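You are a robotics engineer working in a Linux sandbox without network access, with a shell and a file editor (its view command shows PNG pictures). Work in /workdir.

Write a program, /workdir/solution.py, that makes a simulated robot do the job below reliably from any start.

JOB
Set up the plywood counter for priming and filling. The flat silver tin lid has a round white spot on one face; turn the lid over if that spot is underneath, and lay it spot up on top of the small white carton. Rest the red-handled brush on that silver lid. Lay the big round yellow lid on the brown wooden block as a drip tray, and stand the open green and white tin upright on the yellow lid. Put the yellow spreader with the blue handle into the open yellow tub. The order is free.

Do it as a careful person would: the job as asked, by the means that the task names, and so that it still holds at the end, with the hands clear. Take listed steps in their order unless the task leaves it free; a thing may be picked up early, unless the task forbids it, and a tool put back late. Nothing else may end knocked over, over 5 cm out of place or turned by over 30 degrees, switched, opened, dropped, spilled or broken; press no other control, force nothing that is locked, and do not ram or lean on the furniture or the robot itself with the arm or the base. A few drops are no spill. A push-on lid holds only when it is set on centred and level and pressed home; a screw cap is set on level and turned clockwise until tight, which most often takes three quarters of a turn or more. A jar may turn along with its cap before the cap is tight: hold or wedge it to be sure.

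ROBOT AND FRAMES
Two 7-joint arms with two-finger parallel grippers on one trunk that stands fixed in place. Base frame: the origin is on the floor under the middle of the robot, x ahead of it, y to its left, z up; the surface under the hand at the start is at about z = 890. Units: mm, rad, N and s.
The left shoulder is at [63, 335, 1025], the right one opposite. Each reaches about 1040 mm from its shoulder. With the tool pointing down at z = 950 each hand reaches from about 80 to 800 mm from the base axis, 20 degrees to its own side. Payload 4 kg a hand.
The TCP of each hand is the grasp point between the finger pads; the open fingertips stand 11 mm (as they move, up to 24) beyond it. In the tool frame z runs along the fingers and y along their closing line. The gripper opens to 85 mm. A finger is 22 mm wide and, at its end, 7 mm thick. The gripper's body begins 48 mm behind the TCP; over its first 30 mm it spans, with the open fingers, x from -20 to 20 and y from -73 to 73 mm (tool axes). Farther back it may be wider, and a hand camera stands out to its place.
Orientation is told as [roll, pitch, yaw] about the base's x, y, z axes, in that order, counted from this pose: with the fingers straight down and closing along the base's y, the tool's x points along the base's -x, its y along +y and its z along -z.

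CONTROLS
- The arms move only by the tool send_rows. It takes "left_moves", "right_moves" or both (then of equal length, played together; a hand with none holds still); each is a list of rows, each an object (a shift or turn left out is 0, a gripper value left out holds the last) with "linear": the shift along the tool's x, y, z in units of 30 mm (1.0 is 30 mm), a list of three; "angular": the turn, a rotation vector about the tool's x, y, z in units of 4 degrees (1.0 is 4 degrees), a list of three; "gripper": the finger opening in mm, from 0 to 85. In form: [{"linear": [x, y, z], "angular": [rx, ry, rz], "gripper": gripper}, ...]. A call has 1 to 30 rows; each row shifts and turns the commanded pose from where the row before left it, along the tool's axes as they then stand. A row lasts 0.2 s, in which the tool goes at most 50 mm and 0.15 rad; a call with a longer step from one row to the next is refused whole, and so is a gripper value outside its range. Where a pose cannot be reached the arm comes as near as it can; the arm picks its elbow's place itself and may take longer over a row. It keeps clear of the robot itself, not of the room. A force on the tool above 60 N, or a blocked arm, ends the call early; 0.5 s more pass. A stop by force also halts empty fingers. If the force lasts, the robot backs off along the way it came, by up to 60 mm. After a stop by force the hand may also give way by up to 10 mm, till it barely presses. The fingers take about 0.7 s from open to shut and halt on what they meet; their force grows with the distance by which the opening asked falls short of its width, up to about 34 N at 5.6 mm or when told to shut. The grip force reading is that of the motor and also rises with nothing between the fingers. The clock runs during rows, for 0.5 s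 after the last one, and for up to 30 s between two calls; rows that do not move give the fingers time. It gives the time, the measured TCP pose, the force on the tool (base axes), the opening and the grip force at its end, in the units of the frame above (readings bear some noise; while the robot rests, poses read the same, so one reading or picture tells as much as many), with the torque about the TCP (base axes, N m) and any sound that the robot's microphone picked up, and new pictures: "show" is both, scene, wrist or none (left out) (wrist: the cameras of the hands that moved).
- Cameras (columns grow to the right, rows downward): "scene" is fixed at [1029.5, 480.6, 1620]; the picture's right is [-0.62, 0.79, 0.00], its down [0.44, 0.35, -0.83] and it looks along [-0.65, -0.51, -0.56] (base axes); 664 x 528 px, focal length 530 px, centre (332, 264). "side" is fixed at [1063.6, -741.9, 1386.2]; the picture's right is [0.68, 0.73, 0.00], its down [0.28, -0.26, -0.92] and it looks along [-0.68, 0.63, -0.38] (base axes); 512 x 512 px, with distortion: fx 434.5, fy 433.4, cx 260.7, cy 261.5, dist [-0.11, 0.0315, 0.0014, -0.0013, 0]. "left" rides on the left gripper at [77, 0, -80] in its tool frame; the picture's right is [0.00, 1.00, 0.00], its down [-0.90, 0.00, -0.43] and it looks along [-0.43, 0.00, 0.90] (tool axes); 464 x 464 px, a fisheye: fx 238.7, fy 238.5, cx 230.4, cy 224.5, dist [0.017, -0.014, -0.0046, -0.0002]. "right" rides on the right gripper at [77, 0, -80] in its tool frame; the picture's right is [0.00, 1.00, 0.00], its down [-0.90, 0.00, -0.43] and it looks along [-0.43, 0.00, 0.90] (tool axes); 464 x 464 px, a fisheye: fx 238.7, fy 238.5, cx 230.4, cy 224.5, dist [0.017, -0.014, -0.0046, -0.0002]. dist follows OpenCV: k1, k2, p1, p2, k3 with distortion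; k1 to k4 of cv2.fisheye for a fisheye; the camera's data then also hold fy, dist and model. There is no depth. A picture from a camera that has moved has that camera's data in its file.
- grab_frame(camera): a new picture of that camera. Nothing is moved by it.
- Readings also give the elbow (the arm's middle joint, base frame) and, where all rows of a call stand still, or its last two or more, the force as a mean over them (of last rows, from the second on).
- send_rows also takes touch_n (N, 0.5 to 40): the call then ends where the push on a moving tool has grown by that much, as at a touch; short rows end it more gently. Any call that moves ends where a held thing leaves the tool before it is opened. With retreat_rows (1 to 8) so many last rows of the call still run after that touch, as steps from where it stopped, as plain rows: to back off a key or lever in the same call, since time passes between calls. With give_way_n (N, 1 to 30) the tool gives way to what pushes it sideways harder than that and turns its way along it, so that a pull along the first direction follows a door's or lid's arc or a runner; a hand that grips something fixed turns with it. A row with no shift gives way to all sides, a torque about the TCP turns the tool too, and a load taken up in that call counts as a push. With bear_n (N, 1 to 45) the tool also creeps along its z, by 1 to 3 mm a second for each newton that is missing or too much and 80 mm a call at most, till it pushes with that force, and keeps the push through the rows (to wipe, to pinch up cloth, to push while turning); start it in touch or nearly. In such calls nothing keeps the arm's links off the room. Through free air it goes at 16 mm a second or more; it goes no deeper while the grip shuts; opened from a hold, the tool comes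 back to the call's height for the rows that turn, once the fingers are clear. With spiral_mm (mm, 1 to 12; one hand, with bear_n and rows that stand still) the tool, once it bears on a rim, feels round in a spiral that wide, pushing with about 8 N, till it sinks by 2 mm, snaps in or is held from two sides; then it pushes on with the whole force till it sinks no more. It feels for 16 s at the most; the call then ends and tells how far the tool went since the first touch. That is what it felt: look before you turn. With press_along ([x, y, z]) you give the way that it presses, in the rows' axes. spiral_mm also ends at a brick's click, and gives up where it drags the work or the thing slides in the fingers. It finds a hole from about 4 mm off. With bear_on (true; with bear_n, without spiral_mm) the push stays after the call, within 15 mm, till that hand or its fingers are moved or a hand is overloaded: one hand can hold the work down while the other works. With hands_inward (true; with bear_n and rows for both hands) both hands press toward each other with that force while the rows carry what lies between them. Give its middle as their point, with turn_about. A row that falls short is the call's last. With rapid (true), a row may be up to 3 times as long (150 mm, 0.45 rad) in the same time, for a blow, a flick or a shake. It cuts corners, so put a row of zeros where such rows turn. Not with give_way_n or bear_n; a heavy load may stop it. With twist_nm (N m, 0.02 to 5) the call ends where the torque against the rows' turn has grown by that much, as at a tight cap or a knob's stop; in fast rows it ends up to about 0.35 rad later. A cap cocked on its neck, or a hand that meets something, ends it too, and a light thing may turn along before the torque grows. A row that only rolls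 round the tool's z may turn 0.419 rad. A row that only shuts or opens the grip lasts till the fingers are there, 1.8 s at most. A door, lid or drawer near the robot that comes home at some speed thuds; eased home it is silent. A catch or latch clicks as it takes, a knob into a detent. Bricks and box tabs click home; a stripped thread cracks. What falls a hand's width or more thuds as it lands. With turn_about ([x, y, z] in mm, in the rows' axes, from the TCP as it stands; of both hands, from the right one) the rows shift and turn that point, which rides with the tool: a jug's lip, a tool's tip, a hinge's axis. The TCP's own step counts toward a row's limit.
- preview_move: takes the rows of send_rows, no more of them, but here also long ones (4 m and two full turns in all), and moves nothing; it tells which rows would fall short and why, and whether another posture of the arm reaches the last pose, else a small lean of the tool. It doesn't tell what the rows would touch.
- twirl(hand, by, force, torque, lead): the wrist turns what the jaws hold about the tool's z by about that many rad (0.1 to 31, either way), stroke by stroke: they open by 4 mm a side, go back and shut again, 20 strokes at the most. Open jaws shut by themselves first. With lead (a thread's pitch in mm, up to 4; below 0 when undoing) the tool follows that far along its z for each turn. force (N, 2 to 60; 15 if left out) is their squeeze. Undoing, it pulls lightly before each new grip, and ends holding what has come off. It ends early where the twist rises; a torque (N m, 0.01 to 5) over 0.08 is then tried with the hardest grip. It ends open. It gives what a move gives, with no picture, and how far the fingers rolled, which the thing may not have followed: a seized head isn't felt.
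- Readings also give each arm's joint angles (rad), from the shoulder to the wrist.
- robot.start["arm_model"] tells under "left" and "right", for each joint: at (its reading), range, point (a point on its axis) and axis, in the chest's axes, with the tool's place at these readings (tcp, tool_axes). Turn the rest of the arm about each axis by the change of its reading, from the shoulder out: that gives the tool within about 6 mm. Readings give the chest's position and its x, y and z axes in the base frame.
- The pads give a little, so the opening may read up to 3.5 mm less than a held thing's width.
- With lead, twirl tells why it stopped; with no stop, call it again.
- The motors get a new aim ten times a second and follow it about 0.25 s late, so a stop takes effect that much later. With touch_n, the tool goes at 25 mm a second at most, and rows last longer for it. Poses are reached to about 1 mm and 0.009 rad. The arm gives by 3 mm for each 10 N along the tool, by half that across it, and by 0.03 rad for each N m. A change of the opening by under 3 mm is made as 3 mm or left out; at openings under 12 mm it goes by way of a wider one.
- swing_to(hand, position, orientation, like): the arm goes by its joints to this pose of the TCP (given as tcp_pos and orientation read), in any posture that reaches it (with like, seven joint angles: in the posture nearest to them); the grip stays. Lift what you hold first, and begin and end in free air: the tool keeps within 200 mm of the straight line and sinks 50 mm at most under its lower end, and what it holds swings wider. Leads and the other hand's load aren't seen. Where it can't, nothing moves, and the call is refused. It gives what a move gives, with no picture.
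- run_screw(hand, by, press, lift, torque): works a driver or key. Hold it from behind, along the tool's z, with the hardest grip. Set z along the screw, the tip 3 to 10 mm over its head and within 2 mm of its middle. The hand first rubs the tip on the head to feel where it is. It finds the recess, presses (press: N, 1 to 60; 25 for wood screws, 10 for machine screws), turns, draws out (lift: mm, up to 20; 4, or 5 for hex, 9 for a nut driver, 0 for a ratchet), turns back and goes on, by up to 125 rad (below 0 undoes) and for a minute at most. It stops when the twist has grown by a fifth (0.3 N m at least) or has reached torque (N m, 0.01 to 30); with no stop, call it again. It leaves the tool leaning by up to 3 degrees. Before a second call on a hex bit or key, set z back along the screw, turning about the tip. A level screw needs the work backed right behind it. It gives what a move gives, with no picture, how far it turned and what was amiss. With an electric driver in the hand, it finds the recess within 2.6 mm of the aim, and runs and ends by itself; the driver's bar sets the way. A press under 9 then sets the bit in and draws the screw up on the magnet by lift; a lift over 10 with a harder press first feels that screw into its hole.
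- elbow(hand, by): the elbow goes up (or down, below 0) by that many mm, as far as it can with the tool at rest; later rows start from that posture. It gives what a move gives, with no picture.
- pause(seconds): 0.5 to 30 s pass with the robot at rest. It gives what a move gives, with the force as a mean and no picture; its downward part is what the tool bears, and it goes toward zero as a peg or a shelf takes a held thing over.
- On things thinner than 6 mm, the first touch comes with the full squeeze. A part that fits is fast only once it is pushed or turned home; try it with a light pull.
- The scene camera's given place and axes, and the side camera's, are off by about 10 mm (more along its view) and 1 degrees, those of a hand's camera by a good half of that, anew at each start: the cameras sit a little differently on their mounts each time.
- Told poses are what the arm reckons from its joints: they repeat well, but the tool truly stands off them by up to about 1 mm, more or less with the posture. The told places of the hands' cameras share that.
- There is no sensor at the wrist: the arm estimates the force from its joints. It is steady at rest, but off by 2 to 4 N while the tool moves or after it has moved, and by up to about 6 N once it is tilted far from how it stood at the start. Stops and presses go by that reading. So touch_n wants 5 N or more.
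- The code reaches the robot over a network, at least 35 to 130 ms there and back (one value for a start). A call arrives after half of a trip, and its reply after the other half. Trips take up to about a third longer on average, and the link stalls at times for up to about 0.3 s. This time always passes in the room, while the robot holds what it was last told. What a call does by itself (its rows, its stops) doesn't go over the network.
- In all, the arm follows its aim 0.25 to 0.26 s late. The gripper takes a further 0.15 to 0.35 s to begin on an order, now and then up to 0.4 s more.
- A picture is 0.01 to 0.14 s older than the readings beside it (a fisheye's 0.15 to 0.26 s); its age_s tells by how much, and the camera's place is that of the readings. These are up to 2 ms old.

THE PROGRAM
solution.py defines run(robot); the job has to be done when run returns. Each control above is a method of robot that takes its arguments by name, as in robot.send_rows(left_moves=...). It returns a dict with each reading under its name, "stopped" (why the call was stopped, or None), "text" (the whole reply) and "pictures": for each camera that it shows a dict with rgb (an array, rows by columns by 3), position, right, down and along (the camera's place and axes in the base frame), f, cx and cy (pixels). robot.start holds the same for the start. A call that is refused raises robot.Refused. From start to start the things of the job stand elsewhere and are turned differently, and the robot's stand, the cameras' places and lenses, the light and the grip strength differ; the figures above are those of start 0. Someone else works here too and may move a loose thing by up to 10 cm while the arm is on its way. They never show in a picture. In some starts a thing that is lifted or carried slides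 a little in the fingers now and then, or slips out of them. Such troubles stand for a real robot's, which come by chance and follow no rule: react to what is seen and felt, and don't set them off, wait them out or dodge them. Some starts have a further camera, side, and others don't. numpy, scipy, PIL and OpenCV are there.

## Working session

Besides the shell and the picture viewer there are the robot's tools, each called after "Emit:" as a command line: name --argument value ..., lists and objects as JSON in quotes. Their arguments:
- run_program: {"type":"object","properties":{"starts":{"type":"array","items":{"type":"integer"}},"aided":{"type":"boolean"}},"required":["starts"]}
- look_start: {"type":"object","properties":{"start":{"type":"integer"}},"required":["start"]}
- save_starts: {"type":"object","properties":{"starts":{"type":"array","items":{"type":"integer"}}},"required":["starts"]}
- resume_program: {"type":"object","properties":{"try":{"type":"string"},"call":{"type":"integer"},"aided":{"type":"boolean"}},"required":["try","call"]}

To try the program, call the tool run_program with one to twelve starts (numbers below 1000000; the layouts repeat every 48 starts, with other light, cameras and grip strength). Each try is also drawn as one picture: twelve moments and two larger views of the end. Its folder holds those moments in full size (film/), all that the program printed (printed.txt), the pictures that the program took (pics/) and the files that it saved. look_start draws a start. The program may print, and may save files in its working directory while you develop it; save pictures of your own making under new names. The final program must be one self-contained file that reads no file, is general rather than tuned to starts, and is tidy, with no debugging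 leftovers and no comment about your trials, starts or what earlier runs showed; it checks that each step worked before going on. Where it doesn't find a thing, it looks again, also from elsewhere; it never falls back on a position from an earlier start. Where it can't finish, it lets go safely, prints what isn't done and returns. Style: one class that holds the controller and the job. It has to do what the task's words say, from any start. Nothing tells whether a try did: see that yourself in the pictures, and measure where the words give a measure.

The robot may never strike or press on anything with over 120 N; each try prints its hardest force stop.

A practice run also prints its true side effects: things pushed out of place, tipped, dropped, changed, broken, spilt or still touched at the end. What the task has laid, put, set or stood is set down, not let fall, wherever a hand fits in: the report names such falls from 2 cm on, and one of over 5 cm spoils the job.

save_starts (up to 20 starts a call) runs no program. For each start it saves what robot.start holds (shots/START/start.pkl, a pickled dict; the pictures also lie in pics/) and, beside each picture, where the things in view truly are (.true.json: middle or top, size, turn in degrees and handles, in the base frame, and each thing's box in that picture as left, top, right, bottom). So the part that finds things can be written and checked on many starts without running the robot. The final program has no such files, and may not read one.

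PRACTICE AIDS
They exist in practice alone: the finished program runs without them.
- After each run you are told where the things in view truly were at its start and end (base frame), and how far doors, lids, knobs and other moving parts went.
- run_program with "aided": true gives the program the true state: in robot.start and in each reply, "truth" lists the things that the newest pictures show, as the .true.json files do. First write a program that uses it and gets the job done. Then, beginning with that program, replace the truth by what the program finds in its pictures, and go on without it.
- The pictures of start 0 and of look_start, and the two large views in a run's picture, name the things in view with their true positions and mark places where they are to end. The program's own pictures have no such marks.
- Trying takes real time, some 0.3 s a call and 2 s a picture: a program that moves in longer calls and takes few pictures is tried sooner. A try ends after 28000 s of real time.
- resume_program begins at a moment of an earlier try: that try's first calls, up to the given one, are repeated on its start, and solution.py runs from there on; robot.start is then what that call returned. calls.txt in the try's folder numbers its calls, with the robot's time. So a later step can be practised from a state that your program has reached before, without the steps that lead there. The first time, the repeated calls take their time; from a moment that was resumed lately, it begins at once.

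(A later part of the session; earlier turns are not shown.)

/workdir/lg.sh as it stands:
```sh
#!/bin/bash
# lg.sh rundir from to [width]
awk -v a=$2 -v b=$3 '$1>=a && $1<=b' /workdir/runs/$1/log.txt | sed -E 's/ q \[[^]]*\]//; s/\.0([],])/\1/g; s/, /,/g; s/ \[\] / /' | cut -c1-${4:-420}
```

```bash
cd /workdir
cat v/ks.txt | cut -c1-260; ./lg.sh 017_start27 27 40 420; ./lg.sh 017_start27 113 117 260; ./lg.sh 017_start27 160 164 260;  ./lg.sh 017_start27 367 377 260
```

```text
 0 | sye-l0.6/90 Gye-r2.9/0 NOROUTE Pye-r18.3/14ASIDE | Gsp-r2.0/79 Psp-r4.4/44 ssi-r2.2/90 ssi-r2.3/62 Gsi-l1.2/19 Psi-l2.8/13 Gbr-l1.4/58 Pbr-l3.1/58 sye-l0.7/90 Gye-r2.9/0 Pye-r2.9/14 Gti-l0.4/89 Pti-l1.1/90 | n201 l24 76s
 2 | sye-r0.4/90 Gye-r2.4/19 Pye-r2.7/14 Gti-l1.0/70 Pti-l0.3/70 Gsp-r9.7/58 Psp-r12.0/58ASIDE Gsp-r0.3/79 Psp-r3.4/44 ssi-l1.3/90 Gsi-l1.7/19 Psi-l3.7/13 Gbr-r0.6/70 Pbr-r3.3/70 | n143 l22 27s
 4 | ssi-r1.3/90 sye-l0.5/90 Gye-r4.1/0 NOROUTE Pye-r15.8/14ASIDE | Gsp-r1.1/90 Psp-r3.4/55 ssi-l2.6/74 Gsi-l1.5/19 Psi-l3.1/13 Gbr-r0.8/79 Pbr-r3.5/79 sye-r0.2/90 Gye-r5.2/45 Pye-r2.7/14 Gti-l1.6/69 Pti-l0.3/70 | n173 l24 133s
 8 | sye-r0.4/90 Gye-r3.3/19 Pye-r2.7/14 Gti-l2.1/57 Pti-l2.8/58 Gsp-r1.2/90 Psp-r3.6/55 ssi-l5.6/49 ssi-l4.5/40 Gsi-l1.7/19 Psi-l3.0/13 Gbr-r1.2/58 Pbr-r3.4/58 | n140 l21 41s
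11 | sye-r0.4/90 Gye-r2.4/19 Pye-r2.4/14 Gti-l0.5/80 Pti-l3.3/79 Gsp-r13.6/35 Psp-r13.2/35ASIDE Gsp-r0.5/79 Psp-r3.3/44 ssi-l1.6/90 Gsi-r2.7/19 Psi-r2.7/13 Gbr-l1.3/45 Pbr-l2.6/45 | n147 l22 44s
13 | sye-r0.4/90 Gye-r2.6/19 Pye-r3.4/14 Gti-l3.6/44 Pti-l1.3/45 Gsp-r12.5/79 Psp-r12.3/79ASIDE Gsp-r0.9/90 Psp-r3.1/55 ssi-r3.1/62 ssi-r1.5/62 ssi-r1.2/90 Gsi-l2.9/32 Psi-l2.4/13 Gbr-r0.9/58 Pbr-r2.6/58 | n157 l26 53s
15 | sye-r0.4/90 Gye-r4.3/19 Pye-r5.3/7 Gti-l4.9/35 Pti-l2.7/35 ssp-r2.9/40 Gsp-r0.7/79 Psp-r3.7/44 ssi-l1.4/90 Gsi-r2.2/19 Psi-r2.5/13 Gbr-r0.8/58 Pbr-r3.1/58 | n152 l21 49s
19 | sye-l0.5/90 Gye-r3.5/19 Pye-r3.1/14 Gti-l3.4/57 Pti-l4.2/58 Gsp-r0.8/70 Psp-r3.6/75 ssi-l1.3/90 Gsi-l3.2/32 Psi-l3.2/13 Gbr-l1.1/70 Pbr-l2.8/70 | n136 l19 28s
24 | sye-r0.4/90 Gye-r1.9/19 Pye-r3.6/14 Gti-l4.9/35 Pti-l2.4/35 Gsp-r9.9/70 Psp-r12.4/70ASIDE Gsp-r0.2/79 Psp-r3.3/44 ssi-l1.7/74 Gsi-l1.9/19 Psi-l2.7/13 Gbr-r0.7/58 Pbr-r2.6/58 | n129 l22 48s
29 | sye-r0.4/90 Gye-r1.9/19 Pye-r2.7/14 Gti-l2.1/58 Pti-l2.7/58 Gsp-l10.4/58 Psp-l12.2/58ASIDE Gsp-r0.7/90 Psp-r2.8/55 ssi-l1.3/90 Gsi-l1.9/19 Psi-l2.8/13 Gbr-r0.5/79 Pbr-r3.4/79 | n147 l22 36s
31 | sye-r0.4/90 Gye-r2.7/19 Pye-r2.9/14 Gti-l3.6/45 Pti-l1.8/45 Gsp-r12.6/45 Psp-r12.4/45ASIDE Gsp-r0.3/90 Psp-r3.2/55 ssi-r1.3/90 Gsi-l2.3/32 Psi-l2.7/13 Gbr-r0.7/70 Pbr-r3.0/70 | n147 l22 45s
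33 | sye-r0.4/90 Gye-r1.8/19 Pye-r2.7/14 Gti-l1.0/69 Pti-l3.6/70 Gsp-r10.2/58 Psp-r12.4/58ASIDE Gsp-r0.3/79 Psp-r3.6/44 ssi-l1.3/90 Gsi-l1.4/19 Psi-l2.5/13 Gbr-r0.6/70 Pbr-r3.3/70 | n127 l22 26s
36 | sye-r0.4/90 Gye-r2.4/19 Pye-r2.4/14 Gti-l2.7/58 Pti-l0.5/58 Gsp-r11.8/45 Psp-r12.3/45ASIDE Gsp-r0.2/79 Psp-r3.4/44 ssi-l1.5/74 Gsi-l1.6/19 Psi-l2.6/13 Gbr-l0.8/70 Pbr-l2.0/70 | n141 l22 42s
39 | sye-r0.4/90 Gye-r2.6/19 Pye-r2.4/14 Gti-l2.8/57 Pti-l3.7/58 Gsp-r0.8/79 Psp-r3.1/64 ssi-l2.0/90 ssi-l0.9/90 Gsi-l1.7/19 Psi-l2.8/13 Gbr-r1.6/58 Pbr-r3.4/58 | n128 l21 53s
44 | sye-r0.4/90 Gye-r2.4/19 Pye-r3.4/14 Gti-l3.6/44 Pti-l2.4/45 Gsp-r11.0/58 Psp-r12.3/58ASIDE Gsp-r0.3/79 Psp-r3.3/44 ssi-l1.3/90 Gsi-l1.5/19 Psi-l2.8/13 Gbr-r0.9/58 Pbr-r3.5/58 | n161 l22 55s
46 | sye-r0.4/90 Gye-r2.4/19 Pye-r2.4/14 Gti-l3.7/45 Pti-l0.9/45 Gsp-r2.5/79 Psp-r3.5/64 ssi-l1.3/90 Gsi-l1.4/19 Psi-l3.3/13 Gbr-r0.6/79 Pbr-r3.3/79 | n114 l19 19s
 1 | sye-r0.4/90 Gye-r3.3/19 Pye-r3.6/21 Gti-l2.1/58 Pti-l0.6/58 Gsp-r1.0/79 Psp-r3.7/64 ssi-l1.3/90 ssi-l0.9/90 Gsi-l1.5/19 Psi-l2.5/13 Gbr-r0.7/70 Pbr-r3.2/70 | n128 l21 35s
 3 | sye-r0.4/90 Gye-r3.3/19 Pye-r2.7/14 Gti-l1.0/69 Pti-l0.4/70 Gsp-r1.5/79 Psp-r3.4/44 ssi-l1.3/90 Gsi-l1.7/19 Psi-l2.9/13 Gbr-r0.5/70 Pbr-r2.8/70 | n114 l19 25s
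 7 | sye-r0.4/90 Gye-r1.9/19 Pye-r2.5/14 Gti-l2.1/57 Pti-l0.5/58 Gsp-r0.9/79 Psp-r3.3/64 ssi-l1.3/90 Gsi-r2.2/19 Psi-r2.1/13 Gbr-l1.0/58 Pbr-l2.6/58 | n123 l19 20s
 9 | sye-r0.4/90 Gye-l3.4/19 Pye-l2.6/14 Gti-l0.5/79 Pti-l1.8/79 Gsp-r10.2/58 Psp-r12.2/58ASIDE Gsp-r0.2/79 Psp-r3.2/44 ssi-l1.6/74 Gsi-l1.6/19 Psi-l2.6/13 Gbr-r0.5/70 Pbr-r2.8/70 | n142 l22 32s
12 | sye-r0.4/90 Gye-r2.8/19 Pye-r2.5/14 Gti-l3.7/44 Pti-l1.0/45 Gsp-r4.3/70 Psp-r3.5/75 ssi-l1.3/90 Gsi-l1.6/19 Psi-l3.4/13 Gbr-r0.5/70 Pbr-r2.7/70 | n119 l19 72s
14 | sye-r0.4/90 Gye-r3.3/19 Pye-r3.4/21 Gti-l2.1/57 Pti-l1.5/58 Gsp-r0.5/90 Psp-r2.9/55 ssi-l1.3/90 Gsi-l1.6/19 Psi-l3.3/13 Gbr-r0.5/70 Pbr-r2.8/70 | n114 l19 49s
17 | sye-r0.4/90 sye-l0.6/90 Gye-l0.6/0 Pye-l2.2/14 Gti-l0.5/79 Pti-l1.1/79 Gsp-r0.7/90 Psp-r3.2/55 ssi-l2.6/62 Gsi-l1.3/19 Psi-l3.6/13 Gbr-l1.3/58 Pbr-l2.5/58 | n120 l21 30s
22 | sye-r0.4/90 Gye-l2.5/19 Pye-l2.9/14 Gti-l2.2/57 Pti-l0.3/58 Gsp-r10.3/58 Psp-r11.8/58ASIDE Gsp-r0.3/90 Psp-r3.0/55 Gsi-l1.4/19 Psi-l2.2/13 Gbr-l1.3/58 Pbr-l2.1/58 | n119 l20 37s
27 | ssi-r5.4/62 sye-r0.3/90 Gye-l5.7/19 Pye-l6.2/14 Gti-l3.4/44 Pti-l1.6/45 Gsp-r4.4/79 Psp-r3.6/64 ssi-r2.1/74 ssi-l1.3/90 Gsi-l2.8/32 Psi-l2.3/13 Gbr-r0.6/70 Pbr-r2.8/70 | n137 l23 47s
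30 | sye-r0.4/90 Gye-r3.3/19 Pye-r2.6/14 Gti-l0.9/70 Pti-l3.1/70 Gsp-r0.8/79 Psp-r3.2/64 ssi-l1.5/90 Gsi-l1.6/19 Psi-l2.1/13 Gbr-r0.7/58 Pbr-r2.8/58 | n117 l19 32s
32 | sye-r0.4/90 Gye-r2.4/19 Pye-r3.4/14 Gti-l2.1/58 Pti-l0.5/58 Gsp-r0.9/79 Psp-r3.5/44 ssi-l1.4/90 Gsi-l1.4/19 Psi-l2.2/13 Gbr-l1.4/58 Pbr-l2.5/58 | n114 l19 25s
34 | sye-r0.4/90 Gye-r4.3/19 Pye-r5.6/14 Gti-l4.8/34 Pti-l3.2/35 Gsp-r11.3/45 Psp-r12.2/45ASIDE Gsp-r0.4/79 Psp-r3.6/44 ssi-r1.7/62 ssi-r1.4/74 Gsi-l1.7/19 Psi-l2.6/13 Gbr-r1.2/45 Pbr-r3.6/45 | n150 l24 64s
37 | sye-r0.4/90 Gye-r1.9/19 Pye-r2.6/14 Gti-l4.4/45 Pti-l1.3/45 Gsp-r0.5/79 Psp-r3.3/44 ssi-l1.4/90 Gsi-r1.7/19 Psi-r2.3/13 Gbr-l2.4/45 Pbr-l1.9/45 | n116 l19 31s
43 | sye-r0.5/90 sye-l1.3/74 Gye-l0.6/0 Pye-l3.3/14 Gti-l0.8/69 Pti-l2.7/70 Gsp-r1.9/79 Psp-r4.2/44 ssi-l1.5/74 Gsi-l1.5/19 Psi-l3.4/13 Gbr-l1.4/58 Pbr-l2.4/58 | n138 l21 65s
45 | sye-r0.4/90 Gye-r3.4/19 Pye-r2.9/14 Gti-l0.5/89 Pti-l1.3/90 Gsp-r3.3/90 Psp-r3.5/55 ssi-l1.5/90 Gsi-l1.6/19 Psi-l2.2/13 Gbr-r1.0/70 Pbr-r2.8/70 | n127 l19 28s
47 | sye-r0.4/90 Gye-l5.2/32 Pye-l3.7/14 Gti-l2.0/57 Pti-l1.6/58 Gsp-r0.8/79 Psp-r3.1/64 ssi-l1.2/90 Gsi-l1.6/19 Psi-l2.2/13 Gbr-r0.9/58 Pbr-r2.5/58 | n111 l19 36s
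27 survey tub(633,-339,890)0.64/242 e2 blo(895,65,889)0.72/232 e1 yel(460,-49,889)0.76/283 e1 tin(728,260,889)0.66/321 e2 car(631,40,890)0.58/261 e1 sil(763,26,906)0.59/152 e5 spr(813,-166,889)0.64/184 e2 bru(426,-322,889)0.63/191 e2 spot False [-0.07000000029802322,-0.019999999552965164,-0.019999999552965164,-0.019999999552965164,-0.05000000074505806,-0.009999999776482582,-0,-0.009999999776482582,-0,0] gone None tru
28 56 r send_ [330,-400.2,1239.8] F [-0.5,0.4,-0.6] w 0.0   
29 59 r swing [562.5,-193.8,1280.6] F [0.2,-0.1,-0.9] w 0.0 dq 0.01  
30 62 r swing [748.7,-2.1,990.6] F [-0.8,0.6,-0.2] w 0.0 dq 0.08  
35 look tub(634,-338,890)0.75/52 e2 blo(895,64,889)0.71/126 e1 yel(460,-49,889)0.63/75 e1 tin(729,261,889)0.62/186 e2 car(631,40,890)0.60/111 e1 sil(766,26,908)0.54/81 e3 spr(814,-166,889)0.68/48 e2 bru(428,-325,889)0.58/26 e5 spot False [-0.07000000029802322,-0.019999999552965164,-0.019999999552965164,-0.019999999552965164,-0.05000000074505806,-0.009999999776482582,-0,-0.009999999776482582,-0,0] gone truth [('sil',[
35 ACT s silver lid right 5.2118717138798765 62.000000000000014
36 65 r send_ [751.2,-3.8,952.6] F [0.4,1.7,-0.1] w 0.0   
37 67 r send_ ['touch_n'] [751.1,-3.4,935.7] F [0.9,-0.6,4.1] w 0.0   
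38 68 r send_ [751.2,-3.2,972.8] F [-1,0.3,0.5] w 0.0   
39 70 r send_ [751.3,-3.7,973.7] F [-1.3,-1.2,0.9] w 85.1   
113 look tub(634,-339,890)0.65/100 e2 blo(895,65,889)0.72/103 e1 yel(460,-50,889)0.71/70 e1 tin(728,262,890)0.64/154 e3 car(630,38,890)0.58/65 e2 sil(763,28,909)0.60/76 e3 spr(640,-332,937)0.00/0 e-1 bru(426,-321,889)0.59/54 e2 spot False [-0.02999999932944774
113 ACT s silver lid left 5.619978358623672 74.99999999999997
114 195 l send_ [753,56.3,952.9] F [0.2,-0.2,0.3] w 0.0   
115 197 l send_ ['touch_n'] [752.7,53.4,936.5] F [-3.2,-0.4,8] w 0.0   
116 198 l send_ [753.1,55.1,973.2] F [-0.7,-0.3,-1.8] w 0.0   
117 200 l send_ [753.1,55,973.3] F [-0.2,0,-1.9] w 85.1   
160 look tub(634,-338,890)0.74/52 e2 blo(896,64,889)0.72/127 e1 yel(460,-49,889)0.64/75 e1 tin(729,261,890)0.63/187 e1 car(631,40,890)0.59/111 e1 sil(764,26,907)0.55/80 e3 spr(640,-332,937)0.00/0 e-1 bru(428,-323,889)0.57/26 e4 spot False [-0,-0.00999999977648
160 ACT s silver lid right 5.230087092096281 62.000000000000014
161 274 r send_ [749.4,-3.8,952.1] F [0.5,1,-0.2] w 0.0   
162 276 r send_ ['touch_n'] [749.7,-3.5,935.4] F [1.9,-0.9,2.9] w 0.0   
163 277 r send_ [749.4,-3.2,972] F [1.6,1.3,0.9] w 0.0   
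164 279 r send_ [749.4,-3.1,972.6] F [1.7,1,1.3] w 85.1   
367 look tub(635,-339,890)0.75/50 e3 blo(896,64,889)0.72/127 e1 yel(461,-49,889)0.63/75 e1 tin(729,261,890)0.62/186 e1 car(628,41,890)0.61/110 e1 sil(763,26,907)0.54/80 e3 spr(640,-332,937)0.00/0 e-1 bru(427,-323,889)0.56/26 e4 spot False [0,-0.009999999776482
367 ACT s silver lid right 4.927641956768731 62.000000000000014
368 669 r send_ [749.4,-2.7,952.2] F [-0.6,1.2,0.8] w 0.0   
369 671 r send_ ['touch_n'] [749,-2.2,935.5] F [0.5,-1.1,1.8] w 0.0  stopped in row 7 (right hand): the force on the tool changed by as much as was asked; the commanded pose now lies on the 
370 678 r send_ ['bear_n'] [715.5,-82.3,915.5] F [2.1,3.6,6.5] w 0.0   
371 682 r send_ ['bear_n'] [696.8,-126.8,915.6] F [1.1,4.3,5.9] w 0.0   
372 683 r send_ [696.5,-129.3,971.4] F [0.2,2,-0.3] w 0.0   
377 look tub(634,-338,890)0.74/47 e2 blo(897,65,889)0.73/116 e2 yel(459,-50,889)0.63/102 e1 tin(728,261,890)0.64/148 e2 car(629,41,890)0.62/116 e1 sil(747,9,889)0.50/88 e1 spr(640,-332,937)0.00/0 e-1 bru(428,-323,889)0.52/36 e4 spot False [0,-0.009999999776482
```

```bash
cd /workdir && ls && wc -l src/* && cat build.sh
```

```text
__pycache__
base.py
both.sh
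build.sh
c1.py
c2.py
c3.py
c4.py
cam.py
d11.py
data.py
e1.py
ed.py
exp.py
inh.py
k2.py
k3.py
kin.py
ksim.py
lg.sh
mkexp.sh
mont.py
off.py
pics
pos.py
rp.py
runs
shots
solution.py
sp.py
src
src_bak1
start0
t1.py
t2.py
tile.py
tools_common.py
v
v1.py
v2.py
v3.py
v4.py
v5.py
v6.py
v7.py
v8.py
   30 src/collect.py
   59 src/dev.py
    7 src/exp_base.py
  171 src/head.py
  386 src/job.py
   67 src/job_test.py
  464 src/motion.py
  288 src/vision.py
  157 src/watch.py
 1629 total
#!/bin/bash
# build.sh [dev]: solution.py from src parts; "dev" appends the logging harness
cd /workdir; (cat src/head.py; echo; cat src/motion.py src/vision.py src/watch.py src/job.py; [ -n "$1" ] && cat src/$1.py) > solution.py; python -m pyflakes solution.py 2>/dev/null; python -c "compile(open('solution.py').read(),'s','exec')"; wc -l solution.py
```

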